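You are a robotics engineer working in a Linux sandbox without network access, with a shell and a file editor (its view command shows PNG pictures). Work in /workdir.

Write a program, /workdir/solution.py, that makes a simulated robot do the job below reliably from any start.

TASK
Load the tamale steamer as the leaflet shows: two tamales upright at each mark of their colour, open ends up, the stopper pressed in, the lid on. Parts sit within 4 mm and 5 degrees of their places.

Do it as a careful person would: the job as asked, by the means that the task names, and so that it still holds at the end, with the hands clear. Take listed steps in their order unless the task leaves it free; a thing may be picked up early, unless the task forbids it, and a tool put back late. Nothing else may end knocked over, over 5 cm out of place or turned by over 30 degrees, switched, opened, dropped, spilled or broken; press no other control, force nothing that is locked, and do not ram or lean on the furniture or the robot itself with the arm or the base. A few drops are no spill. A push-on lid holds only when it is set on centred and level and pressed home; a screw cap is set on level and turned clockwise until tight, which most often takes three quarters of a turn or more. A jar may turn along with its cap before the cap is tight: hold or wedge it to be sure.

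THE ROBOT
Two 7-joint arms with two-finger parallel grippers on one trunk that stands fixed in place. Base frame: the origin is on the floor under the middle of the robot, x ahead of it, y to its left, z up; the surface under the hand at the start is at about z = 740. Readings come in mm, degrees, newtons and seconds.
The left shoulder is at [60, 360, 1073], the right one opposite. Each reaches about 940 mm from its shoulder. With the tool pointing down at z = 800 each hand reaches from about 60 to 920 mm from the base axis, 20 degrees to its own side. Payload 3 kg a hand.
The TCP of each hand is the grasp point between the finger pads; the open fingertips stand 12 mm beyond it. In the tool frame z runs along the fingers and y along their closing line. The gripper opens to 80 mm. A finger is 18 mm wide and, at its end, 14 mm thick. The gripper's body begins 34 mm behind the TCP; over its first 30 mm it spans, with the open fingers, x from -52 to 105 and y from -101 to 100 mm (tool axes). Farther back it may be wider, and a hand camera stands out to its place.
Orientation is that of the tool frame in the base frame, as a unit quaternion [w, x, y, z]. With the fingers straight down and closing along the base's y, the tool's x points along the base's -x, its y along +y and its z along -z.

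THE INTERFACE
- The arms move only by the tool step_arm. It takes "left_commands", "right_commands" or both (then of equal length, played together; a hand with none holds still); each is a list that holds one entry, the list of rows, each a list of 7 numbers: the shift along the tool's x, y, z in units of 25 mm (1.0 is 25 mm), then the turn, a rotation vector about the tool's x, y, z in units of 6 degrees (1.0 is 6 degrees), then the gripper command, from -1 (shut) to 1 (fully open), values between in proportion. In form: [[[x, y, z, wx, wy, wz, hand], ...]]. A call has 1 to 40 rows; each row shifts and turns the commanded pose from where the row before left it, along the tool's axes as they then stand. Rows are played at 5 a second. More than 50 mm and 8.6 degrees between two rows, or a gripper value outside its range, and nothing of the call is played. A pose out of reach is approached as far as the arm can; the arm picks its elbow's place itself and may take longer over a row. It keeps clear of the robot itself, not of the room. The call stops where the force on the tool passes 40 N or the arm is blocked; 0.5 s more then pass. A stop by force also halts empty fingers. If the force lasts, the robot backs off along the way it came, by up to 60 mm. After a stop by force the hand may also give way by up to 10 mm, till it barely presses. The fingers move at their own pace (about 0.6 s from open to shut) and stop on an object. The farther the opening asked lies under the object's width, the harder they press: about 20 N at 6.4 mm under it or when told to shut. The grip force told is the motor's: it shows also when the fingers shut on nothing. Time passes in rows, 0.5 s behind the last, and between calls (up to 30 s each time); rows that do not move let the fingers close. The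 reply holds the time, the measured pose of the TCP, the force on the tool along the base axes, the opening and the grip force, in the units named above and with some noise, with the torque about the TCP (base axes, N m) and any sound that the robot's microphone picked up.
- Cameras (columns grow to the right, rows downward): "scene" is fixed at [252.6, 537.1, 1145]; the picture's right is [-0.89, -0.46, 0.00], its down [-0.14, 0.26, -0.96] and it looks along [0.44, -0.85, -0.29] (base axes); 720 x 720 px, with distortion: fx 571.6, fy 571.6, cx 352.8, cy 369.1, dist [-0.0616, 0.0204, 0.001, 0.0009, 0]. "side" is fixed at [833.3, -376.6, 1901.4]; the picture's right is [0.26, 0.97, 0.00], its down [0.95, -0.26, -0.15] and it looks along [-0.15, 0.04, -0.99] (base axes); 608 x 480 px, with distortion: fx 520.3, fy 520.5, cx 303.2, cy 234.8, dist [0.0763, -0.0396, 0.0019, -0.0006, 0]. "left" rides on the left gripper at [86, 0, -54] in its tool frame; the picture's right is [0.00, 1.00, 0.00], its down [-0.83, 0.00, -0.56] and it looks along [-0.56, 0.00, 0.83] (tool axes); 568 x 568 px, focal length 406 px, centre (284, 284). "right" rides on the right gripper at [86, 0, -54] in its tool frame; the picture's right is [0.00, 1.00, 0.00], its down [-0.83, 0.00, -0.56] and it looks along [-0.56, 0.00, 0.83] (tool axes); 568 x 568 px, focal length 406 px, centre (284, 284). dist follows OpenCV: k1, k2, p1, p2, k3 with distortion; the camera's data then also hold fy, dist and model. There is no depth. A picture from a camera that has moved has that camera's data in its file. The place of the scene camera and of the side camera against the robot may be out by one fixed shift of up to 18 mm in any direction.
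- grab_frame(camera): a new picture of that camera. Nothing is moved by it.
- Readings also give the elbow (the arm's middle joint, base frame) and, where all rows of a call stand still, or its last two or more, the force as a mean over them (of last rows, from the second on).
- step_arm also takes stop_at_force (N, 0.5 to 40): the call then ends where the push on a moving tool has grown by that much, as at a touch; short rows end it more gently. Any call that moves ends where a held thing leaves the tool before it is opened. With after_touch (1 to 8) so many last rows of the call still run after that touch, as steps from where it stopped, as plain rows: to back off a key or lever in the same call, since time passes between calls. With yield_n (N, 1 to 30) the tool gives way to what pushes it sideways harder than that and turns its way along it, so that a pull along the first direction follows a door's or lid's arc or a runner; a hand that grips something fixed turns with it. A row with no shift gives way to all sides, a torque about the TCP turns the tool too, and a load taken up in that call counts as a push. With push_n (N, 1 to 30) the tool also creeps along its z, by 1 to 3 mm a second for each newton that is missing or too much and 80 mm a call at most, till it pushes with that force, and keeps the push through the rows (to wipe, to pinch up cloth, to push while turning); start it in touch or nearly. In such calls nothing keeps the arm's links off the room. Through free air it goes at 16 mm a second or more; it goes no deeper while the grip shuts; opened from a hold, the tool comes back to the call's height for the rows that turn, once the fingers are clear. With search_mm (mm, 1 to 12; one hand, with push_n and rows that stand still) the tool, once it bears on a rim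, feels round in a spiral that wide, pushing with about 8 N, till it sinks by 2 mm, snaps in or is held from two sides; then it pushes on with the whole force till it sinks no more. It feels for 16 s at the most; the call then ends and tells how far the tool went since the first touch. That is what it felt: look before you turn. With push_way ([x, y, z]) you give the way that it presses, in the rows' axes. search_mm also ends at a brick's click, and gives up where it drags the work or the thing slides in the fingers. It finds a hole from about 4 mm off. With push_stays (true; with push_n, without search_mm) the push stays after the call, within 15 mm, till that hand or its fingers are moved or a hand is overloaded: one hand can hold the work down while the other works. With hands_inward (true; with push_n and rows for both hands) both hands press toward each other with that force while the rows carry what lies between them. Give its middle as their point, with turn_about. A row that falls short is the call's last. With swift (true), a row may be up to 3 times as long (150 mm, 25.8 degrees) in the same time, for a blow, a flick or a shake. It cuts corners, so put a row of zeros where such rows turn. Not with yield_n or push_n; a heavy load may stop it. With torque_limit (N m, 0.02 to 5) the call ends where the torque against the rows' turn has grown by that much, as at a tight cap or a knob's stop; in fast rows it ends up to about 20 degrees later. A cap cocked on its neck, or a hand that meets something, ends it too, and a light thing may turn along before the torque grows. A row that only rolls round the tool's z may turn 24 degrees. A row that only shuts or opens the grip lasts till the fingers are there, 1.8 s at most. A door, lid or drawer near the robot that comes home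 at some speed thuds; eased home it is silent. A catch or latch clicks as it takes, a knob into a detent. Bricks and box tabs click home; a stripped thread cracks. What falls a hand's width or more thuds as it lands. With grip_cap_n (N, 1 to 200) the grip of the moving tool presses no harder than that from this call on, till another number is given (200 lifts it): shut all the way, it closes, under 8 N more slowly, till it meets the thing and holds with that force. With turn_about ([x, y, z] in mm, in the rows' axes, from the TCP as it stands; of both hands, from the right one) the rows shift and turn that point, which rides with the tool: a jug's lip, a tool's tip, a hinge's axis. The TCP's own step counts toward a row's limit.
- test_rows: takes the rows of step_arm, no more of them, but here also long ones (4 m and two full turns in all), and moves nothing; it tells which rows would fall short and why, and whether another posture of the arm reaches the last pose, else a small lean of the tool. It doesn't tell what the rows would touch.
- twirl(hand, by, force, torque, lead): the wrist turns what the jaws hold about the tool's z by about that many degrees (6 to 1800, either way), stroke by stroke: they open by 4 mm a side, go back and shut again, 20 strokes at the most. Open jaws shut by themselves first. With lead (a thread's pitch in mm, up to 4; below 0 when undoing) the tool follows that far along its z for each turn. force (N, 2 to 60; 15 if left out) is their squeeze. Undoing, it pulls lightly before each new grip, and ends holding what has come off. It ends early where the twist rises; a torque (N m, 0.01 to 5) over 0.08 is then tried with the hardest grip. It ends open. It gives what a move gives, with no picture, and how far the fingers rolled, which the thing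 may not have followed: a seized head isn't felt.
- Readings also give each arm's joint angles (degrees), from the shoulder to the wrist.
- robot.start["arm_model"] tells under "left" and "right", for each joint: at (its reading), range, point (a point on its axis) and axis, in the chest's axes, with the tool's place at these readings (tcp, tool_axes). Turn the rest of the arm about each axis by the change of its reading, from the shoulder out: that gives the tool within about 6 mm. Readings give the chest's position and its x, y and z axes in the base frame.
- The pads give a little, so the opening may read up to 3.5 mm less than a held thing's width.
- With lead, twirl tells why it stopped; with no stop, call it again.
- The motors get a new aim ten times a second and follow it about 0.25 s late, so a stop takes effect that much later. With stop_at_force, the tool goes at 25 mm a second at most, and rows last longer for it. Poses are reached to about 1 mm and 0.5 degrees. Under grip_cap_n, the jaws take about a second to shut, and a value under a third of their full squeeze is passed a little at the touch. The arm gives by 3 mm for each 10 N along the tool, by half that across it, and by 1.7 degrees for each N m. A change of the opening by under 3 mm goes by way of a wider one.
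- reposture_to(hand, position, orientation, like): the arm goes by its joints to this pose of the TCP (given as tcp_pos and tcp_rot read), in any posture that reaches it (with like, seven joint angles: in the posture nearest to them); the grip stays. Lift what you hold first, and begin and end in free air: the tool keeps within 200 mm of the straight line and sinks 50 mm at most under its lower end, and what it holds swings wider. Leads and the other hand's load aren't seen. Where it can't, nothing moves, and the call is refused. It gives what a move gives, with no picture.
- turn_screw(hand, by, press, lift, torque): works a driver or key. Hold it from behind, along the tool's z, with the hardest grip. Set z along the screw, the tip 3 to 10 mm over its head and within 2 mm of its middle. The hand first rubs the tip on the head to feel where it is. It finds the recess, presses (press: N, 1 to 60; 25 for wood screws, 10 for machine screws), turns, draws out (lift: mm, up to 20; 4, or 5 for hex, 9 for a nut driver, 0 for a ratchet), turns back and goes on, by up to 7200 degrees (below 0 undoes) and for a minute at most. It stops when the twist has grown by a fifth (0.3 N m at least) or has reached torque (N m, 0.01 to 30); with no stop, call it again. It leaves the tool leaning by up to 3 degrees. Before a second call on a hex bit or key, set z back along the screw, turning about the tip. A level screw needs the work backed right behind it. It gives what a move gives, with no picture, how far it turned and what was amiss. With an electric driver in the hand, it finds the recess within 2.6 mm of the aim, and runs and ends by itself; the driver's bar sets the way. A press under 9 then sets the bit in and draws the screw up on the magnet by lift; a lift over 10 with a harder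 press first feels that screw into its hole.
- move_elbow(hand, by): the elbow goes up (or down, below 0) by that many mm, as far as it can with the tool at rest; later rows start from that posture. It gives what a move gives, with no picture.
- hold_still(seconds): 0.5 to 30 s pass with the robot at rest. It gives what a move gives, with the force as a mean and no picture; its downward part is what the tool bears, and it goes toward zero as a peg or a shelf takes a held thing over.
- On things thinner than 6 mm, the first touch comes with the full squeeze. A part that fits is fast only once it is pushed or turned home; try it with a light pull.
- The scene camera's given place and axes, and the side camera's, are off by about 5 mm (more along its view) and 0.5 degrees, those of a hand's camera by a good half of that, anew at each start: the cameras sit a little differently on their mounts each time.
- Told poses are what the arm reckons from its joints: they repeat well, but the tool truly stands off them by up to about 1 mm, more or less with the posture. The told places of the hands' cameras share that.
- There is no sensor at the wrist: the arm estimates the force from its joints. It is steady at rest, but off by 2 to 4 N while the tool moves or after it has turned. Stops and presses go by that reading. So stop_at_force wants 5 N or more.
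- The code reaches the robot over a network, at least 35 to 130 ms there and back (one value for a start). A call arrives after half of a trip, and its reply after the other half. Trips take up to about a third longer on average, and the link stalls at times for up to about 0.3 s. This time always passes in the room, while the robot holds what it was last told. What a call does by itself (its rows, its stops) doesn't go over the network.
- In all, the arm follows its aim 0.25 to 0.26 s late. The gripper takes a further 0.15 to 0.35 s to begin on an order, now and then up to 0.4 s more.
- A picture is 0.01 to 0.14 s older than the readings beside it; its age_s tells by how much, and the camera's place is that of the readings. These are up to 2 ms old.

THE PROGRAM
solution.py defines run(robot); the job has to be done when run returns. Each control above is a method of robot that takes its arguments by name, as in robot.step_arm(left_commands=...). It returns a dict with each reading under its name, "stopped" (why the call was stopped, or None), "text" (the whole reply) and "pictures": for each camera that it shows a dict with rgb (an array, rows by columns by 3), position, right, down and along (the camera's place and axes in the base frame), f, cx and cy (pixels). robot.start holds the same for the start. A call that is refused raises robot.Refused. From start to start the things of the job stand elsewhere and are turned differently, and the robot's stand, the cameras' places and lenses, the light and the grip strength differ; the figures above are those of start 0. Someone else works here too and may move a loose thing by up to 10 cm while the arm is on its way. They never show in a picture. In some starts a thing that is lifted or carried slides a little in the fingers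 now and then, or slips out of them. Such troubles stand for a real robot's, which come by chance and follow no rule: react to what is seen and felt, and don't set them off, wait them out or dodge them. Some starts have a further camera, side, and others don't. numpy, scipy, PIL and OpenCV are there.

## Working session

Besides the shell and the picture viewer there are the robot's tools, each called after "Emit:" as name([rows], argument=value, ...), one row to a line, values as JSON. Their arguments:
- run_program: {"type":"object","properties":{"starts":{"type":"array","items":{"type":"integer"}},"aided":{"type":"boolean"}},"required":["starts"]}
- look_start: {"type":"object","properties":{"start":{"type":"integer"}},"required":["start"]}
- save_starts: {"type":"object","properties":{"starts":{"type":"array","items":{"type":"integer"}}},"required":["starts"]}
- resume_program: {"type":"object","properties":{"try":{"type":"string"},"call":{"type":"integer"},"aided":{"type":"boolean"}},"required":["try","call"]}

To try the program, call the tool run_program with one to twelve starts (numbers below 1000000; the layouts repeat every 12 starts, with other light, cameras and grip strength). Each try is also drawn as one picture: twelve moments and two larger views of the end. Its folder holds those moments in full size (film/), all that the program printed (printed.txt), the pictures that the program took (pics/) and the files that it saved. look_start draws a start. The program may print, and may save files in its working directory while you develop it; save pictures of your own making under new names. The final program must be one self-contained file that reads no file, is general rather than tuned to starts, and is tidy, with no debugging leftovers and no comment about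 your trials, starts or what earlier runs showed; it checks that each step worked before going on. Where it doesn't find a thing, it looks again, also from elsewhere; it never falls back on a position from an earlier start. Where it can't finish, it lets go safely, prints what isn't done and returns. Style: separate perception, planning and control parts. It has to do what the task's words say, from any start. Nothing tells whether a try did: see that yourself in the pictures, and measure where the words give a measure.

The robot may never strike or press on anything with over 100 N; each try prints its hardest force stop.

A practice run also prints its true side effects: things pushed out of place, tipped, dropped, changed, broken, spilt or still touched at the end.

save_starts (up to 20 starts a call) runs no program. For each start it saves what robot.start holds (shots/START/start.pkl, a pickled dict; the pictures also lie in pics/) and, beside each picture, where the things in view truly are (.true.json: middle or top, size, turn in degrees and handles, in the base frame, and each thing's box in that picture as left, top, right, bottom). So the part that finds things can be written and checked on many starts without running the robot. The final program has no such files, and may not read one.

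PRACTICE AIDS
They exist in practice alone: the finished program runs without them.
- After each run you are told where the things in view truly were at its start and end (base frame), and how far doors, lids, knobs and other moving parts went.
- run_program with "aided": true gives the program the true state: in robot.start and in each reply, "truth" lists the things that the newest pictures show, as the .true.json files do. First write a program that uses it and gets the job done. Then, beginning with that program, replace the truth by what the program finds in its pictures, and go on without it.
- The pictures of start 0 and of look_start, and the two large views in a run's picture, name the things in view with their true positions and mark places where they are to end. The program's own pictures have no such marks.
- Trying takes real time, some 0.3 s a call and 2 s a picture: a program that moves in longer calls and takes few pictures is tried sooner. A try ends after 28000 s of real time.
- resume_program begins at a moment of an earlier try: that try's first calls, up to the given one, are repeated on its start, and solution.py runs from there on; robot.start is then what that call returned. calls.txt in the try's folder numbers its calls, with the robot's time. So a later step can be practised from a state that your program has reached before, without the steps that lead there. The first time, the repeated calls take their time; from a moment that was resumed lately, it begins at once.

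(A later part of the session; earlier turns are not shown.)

View /workdir/tmp/m.png

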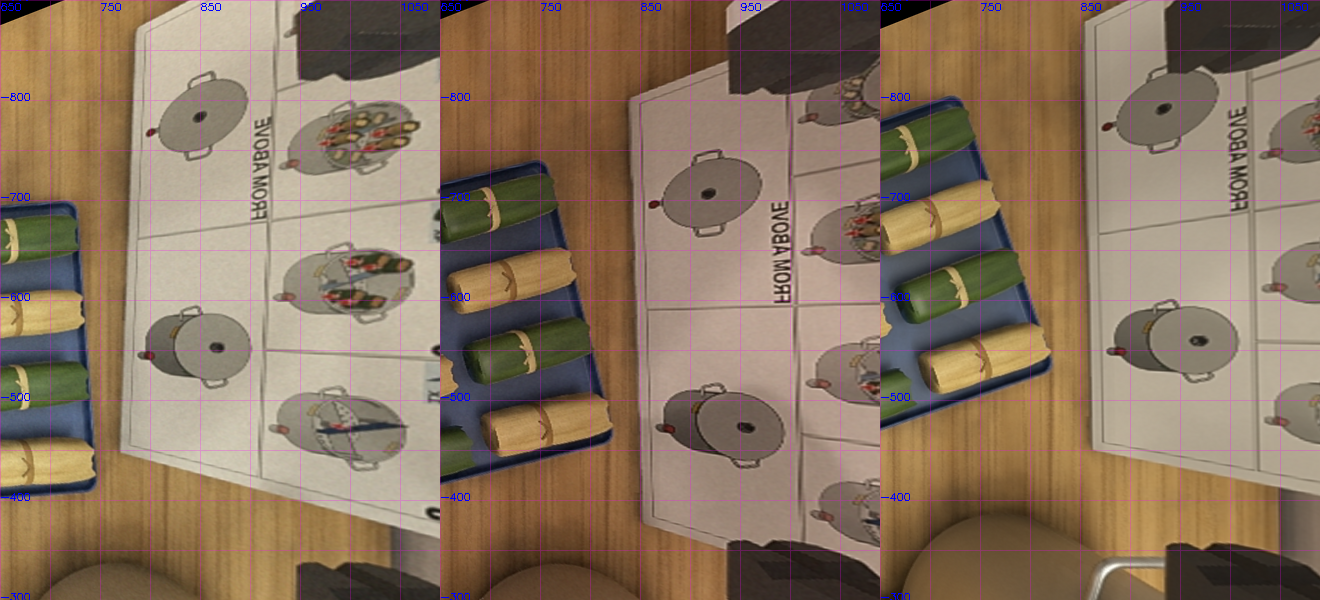

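```bash
cd /workdir && wc -l src/* && cat build.sh && cat src/10_geometry.py src/20_parts.py
```

```text
  119 src/10_geometry.py
  102 src/20_parts.py
  224 src/30_view.py
  230 src/40_find.py
  259 src/50_plan.py
  162 src/60_control.py
  398 src/70_job.py
   79 src/90_dev.py
 1573 total
#!/bin/sh
# build.sh [final] : concatenates src/ into solution.py
cd /workdir; if [ "$1" = final ]; then cat src/[0-8]*.py > solution.py; else cat src/[0-9]*.py $1 > solution.py; fi; python3 -m py_compile solution.py && wc -l solution.py
"""Loads a tamale steamer with a two-armed robot, guided by its hand cameras.

Parts of this file: geometry, the parts' dimensions, perception, planning, control, the job.
Lengths are in mm and angles in degrees; poses are in the robot's base frame.
"""
from collections import namedtuple
from contextlib import suppress
from copy import copy
from itertools import product

import cv2
import numpy as np
from scipy import ndimage
from scipy.spatial.transform import Rotation

# ======================================================================================
# Geometry
# ======================================================================================

X, Y, Z = np.eye(3)
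DOWN = np.diag([-1.0, 1.0, -1.0])


def vec(*values):
    return np.array(values, float)


def norm(v):
    return float(np.linalg.norm(v))


def unit(v):
    return v / max(norm(v), 1e-9)


def turn(rotation_vector):
    return Rotation.from_rotvec(np.radians(rotation_vector)).as_matrix()


def turn_vector(matrix):
    return np.degrees(Rotation.from_matrix(matrix).as_rotvec())


def wrap(angle, period=360.0):
    return (angle + period / 2) % period - period / 2


def bearing(v):
    return float(np.degrees(np.arctan2(v[1], v[0])))


def heading(angle):
    return turn(Z * angle)[:, 0]


def at_height(point, z):
    return vec(point[0], point[1], z)


def apart(a, b):
    """Horizontal distance between two points."""
    return float(np.hypot(a[0] - b[0], a[1] - b[1]))


def tool_axes(yaw, pitch=0.0):
    """Fingers down with the camera facing along yaw; pitch tilts the fingers that way."""
    return turn(Z * yaw) @ turn(Y * -pitch) @ DOWN


class Pose:
    """A position p and an orientation R."""

    def __init__(self, p, R=np.eye(3)):
        self.p, self.R = np.array(p, float), np.array(R, float)

    def __mul__(self, other):
        return Pose(self.apply(other.p), self.R @ other.R)

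    def __add__(self, shift):
        return Pose(self.p + shift, self.R)

    def __sub__(self, shift):
        return Pose(self.p - shift, self.R)

    def inverse(self):
        return Pose(-self.R.T @ self.p, self.R.T)

    def apply(self, points):
        return np.asarray(points, float) @ self.R.T + self.p

    def at_height(self, z):
        return Pose(at_height(self.p, z), self.R)

    def turned(self, rotation_vector):
        """The pose turned about its own axes."""
        return Pose(self.p, self.R @ turn(rotation_vector))

    @property
    def yaw(self):
        return bearing(self.R[:, 0])

    @property
    def tilt(self):
        return float(np.degrees(np.arccos(np.clip(self.R[2, 2], -1, 1))))


def upright(position, yaw=0.0):
    return Pose(position, turn(Z * yaw))


def ring(radius, z=0.0, count=72):
    angles = np.linspace(0, 2 * np.pi, count, endpoint=False)
    return np.stack([radius * np.cos(angles), radius * np.sin(angles), np.full(count, z)], 1)


def box(xs, ys, zs):
    return np.array(list(product(xs, ys, zs)), float)


# ======================================================================================
# Dimensions of the hands and of the steamer's parts
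# ======================================================================================

# A Piece is a convex body whose silhouette shows as an edge. contrast: how its inside differs
# from its surroundings; hides: it covers the pieces after it; faces: it lies on the outside (1)
# or the inside (-1) of a wall round the part's z axis; colour: the colour within the edge.
Piece = namedtuple("Piece", "corners contrast hides faces colour", defaults=(None, False, 0, None))
# A Solid is a box or an upright cylinder that the hands must keep clear of.
Solid = namedtuple("Solid", "centre half round", defaults=(False,))
Part = namedtuple("Part", "name kind colour shape solids")
DARKER, BRIGHTER, REDDER, BLUER = -X, X, Y, Z

TABLE = 740.0
PAD = np.array([[7.0, -0.4, 9.8], [7.7, 9.7, 9.4], [8.9, 9.2, -5.5], [-9.0, 8.1, -6.5],
                [-9.2, 0.0, -6.1], [-8.5, 0.0, 10.4]])
FINGER_HULLS = [box((-10, 9), (-0.7, 15), (-7, 10.5)),
                np.vstack([box((-10, 10), (7, 15), (-5,)), box((-12, 12), (13, 30), (-36,))])]
FINGER = np.vstack([box((-8, 8), (0, 13.5), (12, 2, -6)), box((-10, 10), (24,), (-20,))])
PALM = np.vstack([box((-20, 20), np.linspace(-102, 102, 13), (-37,)),
                  box((-30, 30), np.linspace(-104, 104, 13), (-65, -100)),
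                  box((-52,), (-18, 0, 18), (-42, -80)),
                  box((75, 102), (-20, 0, 20), (-46,)), box((114,), (-20, 0, 20), (-64,))])


def on_both_fingers(corners, gap):
    return [(corners + Y * gap / 2) * vec(1, side, 1) for side in (-1, 1)]


def lathe(*profile):
    return np.vstack([ring(radius, z) for radius, z in profile])


def cylinder(radius, bottom, top, x=0.0):
    return Solid(vec(x, 0, (bottom + top) / 2), vec(radius, radius, (top - bottom) / 2), True)


def make_tamale(name, colour, roundness):
    """Origin in the middle, x across the broad side, z toward the open end."""
    def oval(width, depth, z):
        circle = ring(1.0, count=36)
        return np.sign(circle) * abs(circle) ** roundness * vec(width, depth, 0) + Z * z

    husk = np.vstack([oval(17.7, 13.1, -52), oval(20.0, 15.5, -49), oval(20.3, 15.8, -35),
                      oval(20.3, 15.8, 15), oval(20.1, 15.5, 35), oval(18.7, 14.3, 50)])
    shape = [Piece(oval(20.1, 15.5, -9.2), faces=1), Piece(oval(20.1, 15.5, -2.5), faces=1),
             Piece(husk, colour=colour)]
    return Part(name, "tamale", colour, shape, [Solid(np.zeros(3), vec(20.5, 15.5, 52))])


def make_divider(name, colour, half_length):
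    """Origin in the middle, x along the plate, z toward its top edge."""
    plate = np.vstack([box((-half_length, half_length), (-1, 1), (-34, 40)),
                       box((3 - half_length, half_length - 3), (-1, 1), (-40,))])
    shape = [Piece(box((-11, 11), (0,), (-41, -11)), hides=True), Piece(plate)]
    return Part(name, "divider", colour, shape, [Solid(np.zeros(3), vec(half_length, 1, 40))])


# The pot's origin is under the middle of its floor; its filler lies along -x.
POT_HEIGHT, POT_BORE, RACK_TOP, MARK_HEIGHT = 160.0, 97.2, 36.0, 145.0
FILLER_TOP = vec(-126, 0, 50)
DIAGONALS = (45, 135, 225, 315)
MARK = np.array([heading(angle) * 96.8 + Z * z for angle in (-11.9, 11.9) for z in (136.2, 153.4)])
POT_RIM = [Piece(ring(POT_BORE, POT_HEIGHT), DARKER), Piece(ring(103.9, POT_HEIGHT))]
POT_MARKS = [Piece(MARK @ turn(Z * angle).T, -BLUER, faces=-1) for angle in DIAGONALS]
POT_FILLER = [Piece(ring(10.3) + FILLER_TOP, DARKER), Piece(ring(13.7) + FILLER_TOP, BLUER)]
POT_FLOOR = [Piece(ring(97.4, 4), BRIGHTER)]

POT = Part("pot", "pot", "steel", POT_RIM + POT_MARKS,
           [cylinder(104, 0, POT_HEIGHT), cylinder(14, 0, 66, FILLER_TOP[0]),
            Solid(Z * 140, vec(32, 131, 6))])
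STOPPER = Part("stopper", "stopper", "red",
               [Piece(lathe((13.3, -1.7), (13.3, 13.7)), REDDER, True),
                Piece(lathe((8.9, -14), (9.85, -11), (9.85, 0)), REDDER)],
               [cylinder(13.3, -14, 14)])
# The origins of the rack and the lid are under their middles.
RACK = Part("rack", "disc", "steel",
            [Piece(lathe((7.9, 32), (7.9, 56.4), (6.4, 57.9)), DARKER, True),
             Piece(lathe((86.7, 30.5), (86.7, 32)))],
            [cylinder(87, 0, 32), cylinder(8, 32, 58)])
LID = Part("lid", "disc", "steel",
           [Piece(lathe((13.6, 28.6), (16.1, 40.3), (14.1, 52)), DARKER, True),
            Piece(ring(93.6, 12), faces=1), Piece(ring(103.9, 12))],
           [cylinder(104, 0, 14), cylinder(70, 14, 29), cylinder(16, 29, 52)])
WIDE_DIVIDER = make_divider("wide divider", None, 96.0)
NARROW_DIVIDER = make_divider("narrow divider", "blue", 92.5)
GREEN_TAMALE = make_tamale("banana leaf tamale", "green", 0.65)
CORN_TAMALE = make_tamale("corn husk tamale", "warm", 0.8)
TAMALE_BAND = -5.8

# The dividers wait side by side in a holder, the tamales lie on a tray.
HOLDER_LEVEL, HOLDER_SPACING, TRAY_FLOOR, TRAY_RIM = 48.0, 48.0, 4.0, 12.0
HOLDER_SLOT = box((-82, 82), (-6, 6), (-46, -24))
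HOLDER = Part("holder", "fixture", None, [], [Solid(Z * 11, vec(80, 36, 11))])

# Where the leaflet puts the parts, in the pot's frame.
SEATS = {STOPPER.name: Pose(FILLER_TOP + Z * 1.8), RACK.name: Pose(Z * 4),
         WIDE_DIVIDER.name: upright(Z * (RACK_TOP + 40), 90),
         NARROW_DIVIDER.name: upright(Z * (RACK_TOP + 40), 0), LID.name: Pose(Z * 151)}
TAMALE_SEAT = vec(58.2, 22.2, RACK_TOP + 52)
```

```bash
cd /workdir && cat src/30_view.py src/40_find.py
```

```text
# ======================================================================================
# Perception: pictures and outline fitting
# ======================================================================================

# Changes of log R, G, B as changes of brightness, redness and blueness.
OPPONENT = np.array([[0.3, 0.5, 0.2], [2.5, -2.5, 0.0], [0.0, -1.8, 1.8]])
MOUNT_SPREAD = vec(3, 3, 3, 0.35, 0.35, 0.35)
ON_SURFACE = vec(30, 30, 0, 0, 0, 30)
ROUND_ON_SURFACE = vec(30, 30, 0, 0, 0, 0)

Camera = namedtuple("Camera", "on_hand tint mount")
Fit = namedtuple("Fit", "pose support seen")


def log_colours(rgb):
    """Log brightness, redness and blueness of a picture."""
    logs = np.log(cv2.GaussianBlur(rgb.astype(np.float32), (0, 0), 1.0) + 6)
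    return logs[..., 1], logs[..., 0] - logs[..., 1], logs[..., 2] - logs[..., 1]


def table_tint(pictures):
    """Redness and blueness of the table top, which fills most of these pictures."""
    fields = np.hstack([np.reshape(log_colours(p["rgb"])[1:], (2, -1)) for p in pictures])
    return np.median(fields[:, fields[1] < np.percentile(fields[1], 10) + 0.2], axis=1)


def name_colours(light, red, blue):
    grey = (blue > 0.2) & (blue < 0.65) & (abs(red + 0.2) < 0.22)
    green = (red + 0.55 * blue < -0.18) & (red < -0.04) & (blue < 0.4)
    return {"red": (red > 0.35) & (blue > 0.1), "green": green,
            "blue": (blue > 0.55) & (red < -0.33) & (blue - red > 1.05),
            "warm": (abs(red) < 0.3) & (blue < 0.22) & ~green,
            "steel": grey & (light > 4.3), "black": grey & (light < 4.6)}


def camera_pose(picture):
    axes = np.stack([picture[key] for key in ("right", "down", "along")], 1)
    return Pose(picture["position"], turn(turn_vector(axes)))


class View:
    """A hand camera's picture, with its colours taken relative to the table's."""

    def __init__(self, picture, camera, tcp, gap):
        self.rgb = np.asarray(picture["rgb"], np.float32)
        self.focal, self.centre = picture["f"], vec(picture["cx"], picture["cy"]) - 0.5
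        self.hand, self.gap = Pose(tcp, camera_pose(picture).R @ camera.on_hand.R.T), gap
        self.told = self.hand * camera.on_hand
        self.remount(camera.mount)
        self.light, redness, blueness = log_colours(self.rgb)
        self.redness, self.blueness = redness - camera.tint[0], blueness - camera.tint[1]
        self.colours = name_colours(self.light, self.redness, self.blueness)
        self.clear = np.zeros(self.light.shape, bool)
        self.clear[3:-3, 3:-3] = True
        self.hide_hand(self.hand, gap)
        self.finds = {}

    def remount(self, mount):
        """Corrects the told camera pose by a shift and a turn in the camera's axes."""
        self.mount = mount
        self.eye = self.told * Pose(mount[:3], turn(mount[3:]))

    def depth(self, points):
        return np.maximum((points - self.eye.p) @ self.eye.R[:, 2], 10.0)

    def project(self, points):
        sideways = (points - self.eye.p) @ self.eye.R[:, :2]
        return self.centre + self.focal * sideways / self.depth(points)[..., None]

    def on_level(self, pixels, z):
        """The points at height z that these pixels show."""
        rays = (pixels - self.centre) / self.focal @ self.eye.R[:, :2].T + self.eye.R[:, 2]
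        return self.eye.p + rays * ((z - self.eye.p[2]) / np.minimum(rays[..., 2:], -0.01))

    def cover(self, points):
        """Mask of the pixels behind the convex hull of these points."""
        mask = np.zeros(self.light.shape, np.uint8)
        corners = np.round(self.project(points) * 8).astype(np.int32)
        return cv2.fillConvexPoly(mask, cv2.convexHull(corners), 1, shift=3) > 0

    def hide(self, points):
        self.clear = self.clear & ~self.cover(points)

    def hide_hand(self, hand, gap):
        for corners in FINGER_HULLS:
            for finger in on_both_fingers(corners, gap):
                self.hide(hand.apply(finger))

    def unmasked(self):
        """The same view with nothing hidden."""
        other = copy(self)
        other.clear = np.ones_like(self.clear)
        return other

    def without(self, points):
        """The same view, ignoring what lies behind these points' hull."""
        other = copy(self)
        other.hide(points)
        return other

    def sample(self, field, points):
        return read(field, self.project(points))

    def mask(self, colour):
        """The pixels of a named colour."""
        return self.clear & self.colours[colour]


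def read(field, pixels):
    """Values of a picture or mask at rows of pixel coordinates; zero outside it."""
    grid = np.asarray(pixels, np.float32)
    values = cv2.remap(np.asarray(field, np.float32), grid.reshape(-1, grid.shape[-2], 2), None,
                       cv2.INTER_LINEAR)
    return values.reshape(grid.shape[:-1] + field.shape[2:])


def outline(view, corners, spacing=3.0):
    """Points along the silhouette of a convex body, with outward normals in the picture."""
    pixels = view.project(corners)
    order = cv2.convexHull(pixels.astype(np.float32), returnPoints=False)[:, 0]
    order = np.append(order, order[0])
    steps = np.diff(pixels[order], axis=0)
    lengths = np.hypot(*steps.T) + 1e-9
    run = np.concatenate([[0], np.cumsum(lengths)])
    stations = np.arange(0, run[-1] * 0.9999, max(spacing, run[-1] / 400))
    side = np.searchsorted(run, stations, "right") - 1
    share = (stations - run[side]) / lengths[side]
    start, end = corners[order[side]], corners[order[side + 1]]
    share = share / (share + (1 - share) * view.depth(end) / view.depth(start))
    normals = steps[side][:, ::-1] * vec(1, -1) / lengths[side, None]
    return start + (end - start) * share[:, None], normals


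def nearest_edges(view, pixels, normals, reach, piece):
    """Offset along each normal of the clearest edge within reach, and that edge's strength."""
    offsets = np.arange(-reach - 2, reach + 2.01, 0.5)
    profiles = read(view.rgb, pixels[:, None] + normals[:, None] * offsets[:, None])
    slopes = ndimage.gaussian_filter(profiles, (1.0, 1.6, 0), order=(0, 1, 0), mode="nearest")
    slopes = 2 * slopes / (profiles.mean(1, keepdims=True) + 12) @ OPPONENT.T
    strength = np.linalg.norm(slopes, axis=2) if piece.contrast is None else -slopes @ piece.contrast
    before, here, after = strength[:, 2:-4], strength[:, 3:-3], strength[:, 4:-2]
    offsets = offsets[3:-3]
    candidates = pixels[:, None] + normals[:, None] * offsets[:, None]
    clear = read(view.clear, candidates) > 0.99
    if piece.colour:
        clear &= read(view.mask(piece.colour), candidates - 3 * normals[:, None]) > 0.3
    peaks = np.maximum(here, 0) * ((here >= before) & (here > after) & clear)
    best = np.argmax(np.sqrt(peaks) * np.exp(-0.5 * (offsets / reach) ** 2), axis=1)
    pick = np.arange(len(best)), best
    bend = np.minimum(before[pick] + after[pick] - 2 * here[pick], -1e-9)
    return offsets[best] + np.clip((before[pick] - after[pick]) / bend, -1, 1) / 4, peaks[pick]


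def match_outline(view, shape, pose, reach):
    """Visible outline points of a shape, their normals, and their edges' offsets and strengths."""
    matches, open_to_view, total = [], view.clear.copy(), 0
    for piece in shape:
        corners = pose.apply(piece.corners)
        points, normals = outline(view, corners)
        if piece.faces:
            outward = ((points - pose.p) @ pose.R * vec(1, 1, 0)) @ pose.R.T * piece.faces
            sight = view.eye.p - points
            slant = np.linalg.norm(outward, axis=1) * np.linalg.norm(sight, axis=1)
            facing = np.sum(outward * sight, axis=1) > 0.2 * slant
            points, normals = points[facing], normals[facing]
        if len(points) == 0:
            continue
        pixels = view.project(points)
        keep = read(open_to_view, pixels) > 0.99
        total += np.sum(keep | (read(view.clear, pixels) < 0.99))
        if keep.any():
            edges = nearest_edges(view, pixels[keep], normals[keep], reach, piece)
            matches.append((points[keep], normals[keep], *edges))
        if piece.hides and piece is not shape[-1]:
            open_to_view &= ~view.cover(corners)
    if not matches:
        return np.zeros((0, 3)), np.zeros((0, 2)), np.zeros(0), np.zeros(0), total
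    return (*map(np.concatenate, zip(*matches)), total)


def outline_equations(view, shape, pose, pivot, reach):
    """How each outline point moves with the shape's pose and with the mount, and its edge."""
    points, normals, offsets, strengths, total = match_outline(view, shape, pose, reach)
    outward = np.sum(normals * (view.project(points) - view.centre), 1, keepdims=True)
    gain = np.hstack([normals * view.focal, -outward]) @ view.eye.R.T / view.depth(points)[:, None]
    slopes = [sign * part @ frame.R for sign, frame in ((1, pivot), (-1, view.eye))
              for part in (gain, np.radians(np.cross(points - frame.p, gain)))]
    return np.hstack(slopes), offsets, strengths, np.array([total])


def fit(views, shape, guess, spread, reach=12.0, frame=None, calibrate=False):
    """Moves a shape from a guessed pose until its outline lies on the pictures' edges.

    spread tells how far it may shift along and turn about the axes of frame (by default level
    axes through the shape). With calibrate, the camera's mount is adjusted as well, so that it
    suits both the shape and the finger pads.
    The Fit tells what share of the visible outline has an edge, and what share is visible.
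    """
    frame = frame or Pose(guess.p)
    scale = np.concatenate([spread, MOUNT_SPREAD * calibrate])
    state = np.concatenate([np.zeros(6), views[0].mount / MOUNT_SPREAD * calibrate])
    pose = guess
    for width in np.maximum(reach * vec(1, 1, 0.7, 0.5, 0.3, 0.2, 0), 2.5):
        pivot = Pose(frame.apply(state[:3] * scale[:3]), frame.R)
        blocks = [outline_equations(view, shape, pose, pivot, width) for view in views]
        for view in views if calibrate else ():
            pads = [Piece(pad, DARKER) for pad in on_both_fingers(PAD, view.gap)]
            blocks.append(outline_equations(view.unmasked(), pads, view.hand, pivot, width))
            blocks[-1][0][:, :6] = 0
        slopes, offsets, strengths, totals = map(np.concatenate, zip(*blocks))
        slopes, step = slopes * scale, np.zeros(12)
        for tolerance in width * vec(0.8, 0.5, 0.4, 0.3, 0.3):
            misfit = (offsets - slopes @ step) / tolerance
            weighted = slopes.T * np.minimum(strengths / 0.05, 1) / (1 + misfit ** 2) ** 2 / width
            step = np.linalg.solve(weighted @ slopes + np.eye(12), weighted @ offsets - state)
        state += step
        change = state * scale
        pose = frame * Pose(change[:3], turn(change[3:6])) * frame.inverse() * guess
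        for view in views if calibrate else ():
            view.remount(change[6:])
    on_edge = (abs(offsets - slopes @ step) < 1.5) * np.clip(strengths / 0.02 - 0.5, 0, 1)
    return Fit(pose, on_edge.sum() / max(len(on_edge), 20), len(on_edge) / max(totals.sum(), 1))


# ======================================================================================
# Perception: finding the parts
# ======================================================================================

CELL = 2.5
TABLE_GRID = np.stack(np.meshgrid(np.arange(230, 1080, CELL), np.arange(-980, 520, CELL), [0.0],
                                  indexing="ij"), -1)[:, :, 0]
USUAL_SHARE = {"green": 0.35, "warm": 0.85, "red": 0.5, "steel": 0.55, "blue": 0.4}
ANY_POSE = vec(30, 30, 12, 15, 15, 30)


def plan_view(view, field, z):
    """A picture's field as seen straight from above on the level z."""
    points = TABLE_GRID + Z * z
    steep = np.linalg.norm(points - view.eye.p, axis=2) < 2.6 * (view.eye.p[2] - z)
    return view.sample(field * view.clear, points) * steep


def template(radius, inner, outer):
    """Kernel giving a field's mean over one region less its mean over another."""
    x, y = np.mgrid[-radius:radius + 1:CELL, -radius:radius + 1:CELL]
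    inside = inner(x, y)
    around = outer(x, y) & ~inside
    return (inside / inside.sum() - around / around.sum()).astype(np.float32)


def disc_template(radius, margin):
    return template(CELL * np.ceil((radius + margin) / CELL), lambda x, y: np.hypot(x, y) < radius,
                    lambda x, y: np.hypot(x, y) < radius + margin)


def bar_template(half_length, half_width, yaw, margin=8):
    def within(extra):
        c, s, _ = heading(yaw)
        return lambda x, y: ((abs(c * x + s * y) < half_length + extra)
                             & (abs(c * y - s * x) < half_width + extra))

    radius = CELL * np.ceil(np.hypot(half_length + margin, half_width + margin) / CELL)
    return template(radius, within(0), within(margin))


def peaks(view, field, z, kernels, least, count, spacing=30):
    """Places on the level z where a kernel answers best, each with that kernel's index."""
    plan = plan_view(view, field, z)
    answers = np.array([cv2.filter2D(plan, -1, kernel) for kernel in kernels])
    best, places = answers.max(0), []
    while len(places) < count and best.max() > least:
        i, j = np.unravel_index(best.argmax(), best.shape)
        places.append((TABLE_GRID[i, j] + Z * z, answers[:, i, j].argmax()))
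        best[np.linalg.norm(TABLE_GRID - TABLE_GRID[i, j], axis=2) < spacing] = -np.inf
    return places


def blobs(mask, least_area):
    contours = cv2.findContours(mask.astype(np.uint8), cv2.RETR_EXTERNAL, cv2.CHAIN_APPROX_NONE)[0]
    return [c[:, 0].astype(np.float32) for c in contours if cv2.contourArea(c) > least_area]


def lying(position, yaw, roll=0.0):
    """Pose with the part's z axis level and pointing along yaw."""
    return Pose(position, turn(Z * (yaw - 90)) @ turn(X * -90) @ turn(Z * roll))


def wall_colours(view, centre, angles):
    """Redness and blueness inside the pot's wall at the marks' height, and where it shows."""
    outward = np.array([heading(angle) for angle in angles])
    points = centre + outward * POT_BORE + Z * MARK_HEIGHT
    sight = points - view.eye.p
    shows = np.sum(sight * outward, 1) > 0.2 * np.linalg.norm(sight, axis=1)
    shows &= view.sample(view.clear, points) > 0.99
    return view.sample(view.redness, points), view.sample(view.blueness, points), shows


def find_pot(view, last=None):
    """The pot's pose, from its rim, the marks in its wall and its filler."""
    if last is not None:
        found = fit([view], POT.shape, last, vec(10, 10, 0.5, 0, 0, 5), 14)
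        if found.support > 0.6 and fit([view], POT_MARKS, found.pose, np.zeros(6), 0).support > 0.4:
            return found.pose
    rim = template(105, lambda x, y: abs(np.hypot(x, y) - 100.5) < 3.5,
                   lambda x, y: abs(np.hypot(x, y) - 92) < 4)
    detail = np.clip(view.light - cv2.GaussianBlur(view.light, (0, 0), 8), -0.3, 0.3)
    for place, _ in peaks(view, detail, TABLE + POT_HEIGHT, [rim], 0.1, 3):
        found = fit([view], POT_RIM, Pose(at_height(place, TABLE)), vec(10, 10, 1, 0, 0, 0), 8)
        if found.support < 0.55 or found.seen < 0.6:
            continue
        angles = np.arange(0, 360, 2.0)
        _, blueness, shows = wall_colours(view, found.pose.p, angles)
        phase = np.sum(shows * (blueness < 0.1) * np.exp(4j * np.radians(angles - 45)))
        options = [upright(found.pose.p, np.degrees(np.angle(phase)) / 4 + 90 * k) for k in range(4)]
        if last is None:
            guess = max(options, key=lambda pose: fit([view], POT_FILLER, pose, ON_SURFACE, 5).support)
        else:
            guess = min(options, key=lambda pose: abs(wrap(pose.yaw - last.yaw)))
        return fit([view], POT.shape, guess, ON_SURFACE, 6).pose
    return None


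def read_marks(views, pot):
    """The diagonals of the pot that bear green marks, and those that bear yellow ones."""
    samples = [wall_colours(view, pot.p, pot.yaw + vec(*DIAGONALS)) for view in views]
    redness, _, shows = np.array(samples).transpose(1, 0, 2)
    order = np.argsort((redness * shows).sum(0) / np.maximum(shows.sum(0), 1))
    return sorted(DIAGONALS[i] for i in order[:2]), sorted(DIAGONALS[i] for i in order[2:])


def find_tray(view):
    """The blue tray as an obstacle, with its pose."""
    for blob in blobs(view.mask("blue"), 4000):
        border = view.on_level(blob, TABLE + TRAY_RIM)[:, :2].astype(np.float32)
        centre, size, yaw = cv2.minAreaRect(border)
        if min(size) > 180:
            solid = Solid(Z * TRAY_RIM / 2, vec(*size, TRAY_RIM) / 2)
            return Part("tray", "fixture", "blue", [], [solid]), upright(at_height(centre, TABLE), yaw)
    return None


def guess_stopper(part, view):
    for blob in blobs(view.mask("red"), 60):
        pixel, radius = cv2.minEnclosingCircle(blob)
        centre = view.on_level(vec(*pixel), TABLE + 14)
        if 11 < radius * view.depth(centre) / view.focal < 26:
            yield Pose(centre)
            yield Pose(centre, DOWN)
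            yield from (lying(centre - Z * 0.7, yaw) for yaw in range(0, 360, 45))


def guess_disc(part, view):
    rim = part.shape[-1].corners[-1]
    kernel = disc_template(norm(rim[:2]), 14)
    for place, _ in peaks(view, view.mask("steel"), TABLE + rim[2], [kernel], 0.3, 3, 80):
        yield Pose(at_height(place, TABLE))


def guess_tamale(part, view):
    if part.colour == "green":
        field = view.mask("green")
    else:
        field = (0.4 + np.clip(-view.redness / 0.15, -0.2, 0.8)) * view.mask("warm")
    yaws = range(0, 180, 12)
    for place, index in peaks(view, field, TABLE + 18, [bar_template(52, 20, y) for y in yaws], 0.2, 7):
        yield lying(place, yaws[index])
        yield lying(view.on_level(view.project(place), TABLE + 22), yaws[index], 90)
        middle = view.on_level(view.project(place), TABLE + 52)
        yield from (upright(middle, yaw) for yaw in (0, 60, 120))
    for place, _ in peaks(view, field, TABLE + 97, [disc_template(15, 8)], 0.25, 2):
        yield from (upright(at_height(place, TABLE + 52), yaw) for yaw in (0, 60, 120))


def guess_divider(part, view):
    """Either divider is guessed from the top edge of the blue one, beside which the other stands."""
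    for blob in blobs(view.mask("blue"), 300):
        polygon = cv2.approxPolyDP(cv2.convexHull(blob), 2.5, True)[:, 0]
        corners = view.on_level(polygon, TABLE + HOLDER_LEVEL + 40)
        for start, end in zip(corners, np.roll(corners, 1, axis=0)):
            if abs(norm(end - start) - 185) < 25:
                blue = upright((start + end) / 2 - Z * 40, wrap(bearing(end - start), 180))
                if part is NARROW_DIVIDER:
                    yield blue
                elif refine(NARROW_DIVIDER, [view], blue)[0] > 0.6:
                    yield from (blue + blue.R[:, 1] * side * HOLDER_SPACING for side in (-1, 1))


GUESSERS = {"stopper": guess_stopper, "disc": guess_disc, "tamale": guess_tamale,
            "divider": guess_divider}


def colour_share(view, corners, colour):
    """How much of a convex body's silhouette has this colour."""
    inside = view.cover(corners) & view.clear
    return view.mask(colour)[inside].mean() if inside.any() else 0.0


def band_contrast(part, view, pose, levels):
    """How much redder a tamale is at these levels along it than to either side of them."""
    toward = unit(pose.inverse().apply(view.eye.p) * vec(1, 1, 0))
    girth = part.shape[0].corners * vec(1, 1, 0)
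    arcs = girth[girth @ toward > 0.7 * np.linalg.norm(girth, axis=1)] + np.reshape(levels, (-1, 1, 1)) * Z
    below, *band, above = (np.median(view.sample(view.redness, pose.apply(arcs + Z * dz)), axis=1)
                           for dz in (-8, -2, 0, 2, 8))
    return np.mean(band, axis=0) - np.maximum(below, above)


def confidence(part, views, found):
    """From 0 to 1: how well a fitted pose explains the pictures."""
    view, pose = views[0], found.pose
    score = found.support * min(1.0, found.seen / (0.45 if part.kind == "divider" else 0.7))
    if part.colour:
        share = colour_share(view, pose.apply(part.shape[-1].corners), part.colour)
        score *= min(1.0, share / USUAL_SHARE[part.colour]) ** 2
    if part.kind == "disc":
        score *= min(1.0, colour_share(view, pose.apply(part.shape[0].corners), "black") / 0.5)
    if part.kind == "tamale":
        score *= np.interp(band_contrast(part, view, pose, TAMALE_BAND)[0], (0, 0.025), (0.5, 1))
    return float(score)


def refine(part, views, guess, reach_mm=7.0, spread=None):
    """Confidence and pose of a part near a guess, which tells how it rests."""
    if spread is None:
        spread = ON_SURFACE + 1.5 * np.eye(6)[2]
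    if part.kind == "divider" and abs(guess.p[2] - TABLE - HOLDER_LEVEL) < 5:
        views = [view.without(guess.apply(HOLDER_SLOT)) for view in views]
    reach = np.clip(reach_mm * views[0].focal / views[0].depth(guess.p), 4, 24)
    fits = [fit(views, part.shape, guess, spread, reach)]
    if part.kind == "tamale" and fits[0].support > 0.3:
        first, levels = fits[0].pose, np.arange(-24.0, 25.0)
        band = first.apply(Z * levels[band_contrast(part, views[0], first, levels).argmax()])
        for way in (first.R, first.turned(Y * 180).R):
            on_band = Pose(band - way[:, 2] * TAMALE_BAND, way).at_height(guess.p[2])
            fits.append(fit(views, part.shape, on_band, spread, reach / 2))
    return max(((confidence(part, views, f), f.pose) for f in fits), key=lambda pair: pair[0])


def find_all(part, view, least=0.55):
    """Confidence and pose of each part of this kind in a picture, the surest first."""
    found = []
    for guess in GUESSERS[part.kind](part, view):
        pixel = view.project(guess.p[None])
        if not any(score > 0.75 and read(view.cover(pose.apply(part.shape[-1].corners)), pixel)[0]
                   for score, pose in found if part.kind == "tamale"):
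            found.append(refine(part, [view], guess))
    distinct = []
    for score, pose in sorted(found, key=lambda pair: -pair[0]):
        beneath = view.on_level(view.project(pose.p), TABLE)
        if score > least and all(apart(beneath, other) > 30 for _, _, other in distinct):
            distinct.append((score, pose, beneath))
    return [(score, pose) for score, pose, _ in distinct]
```

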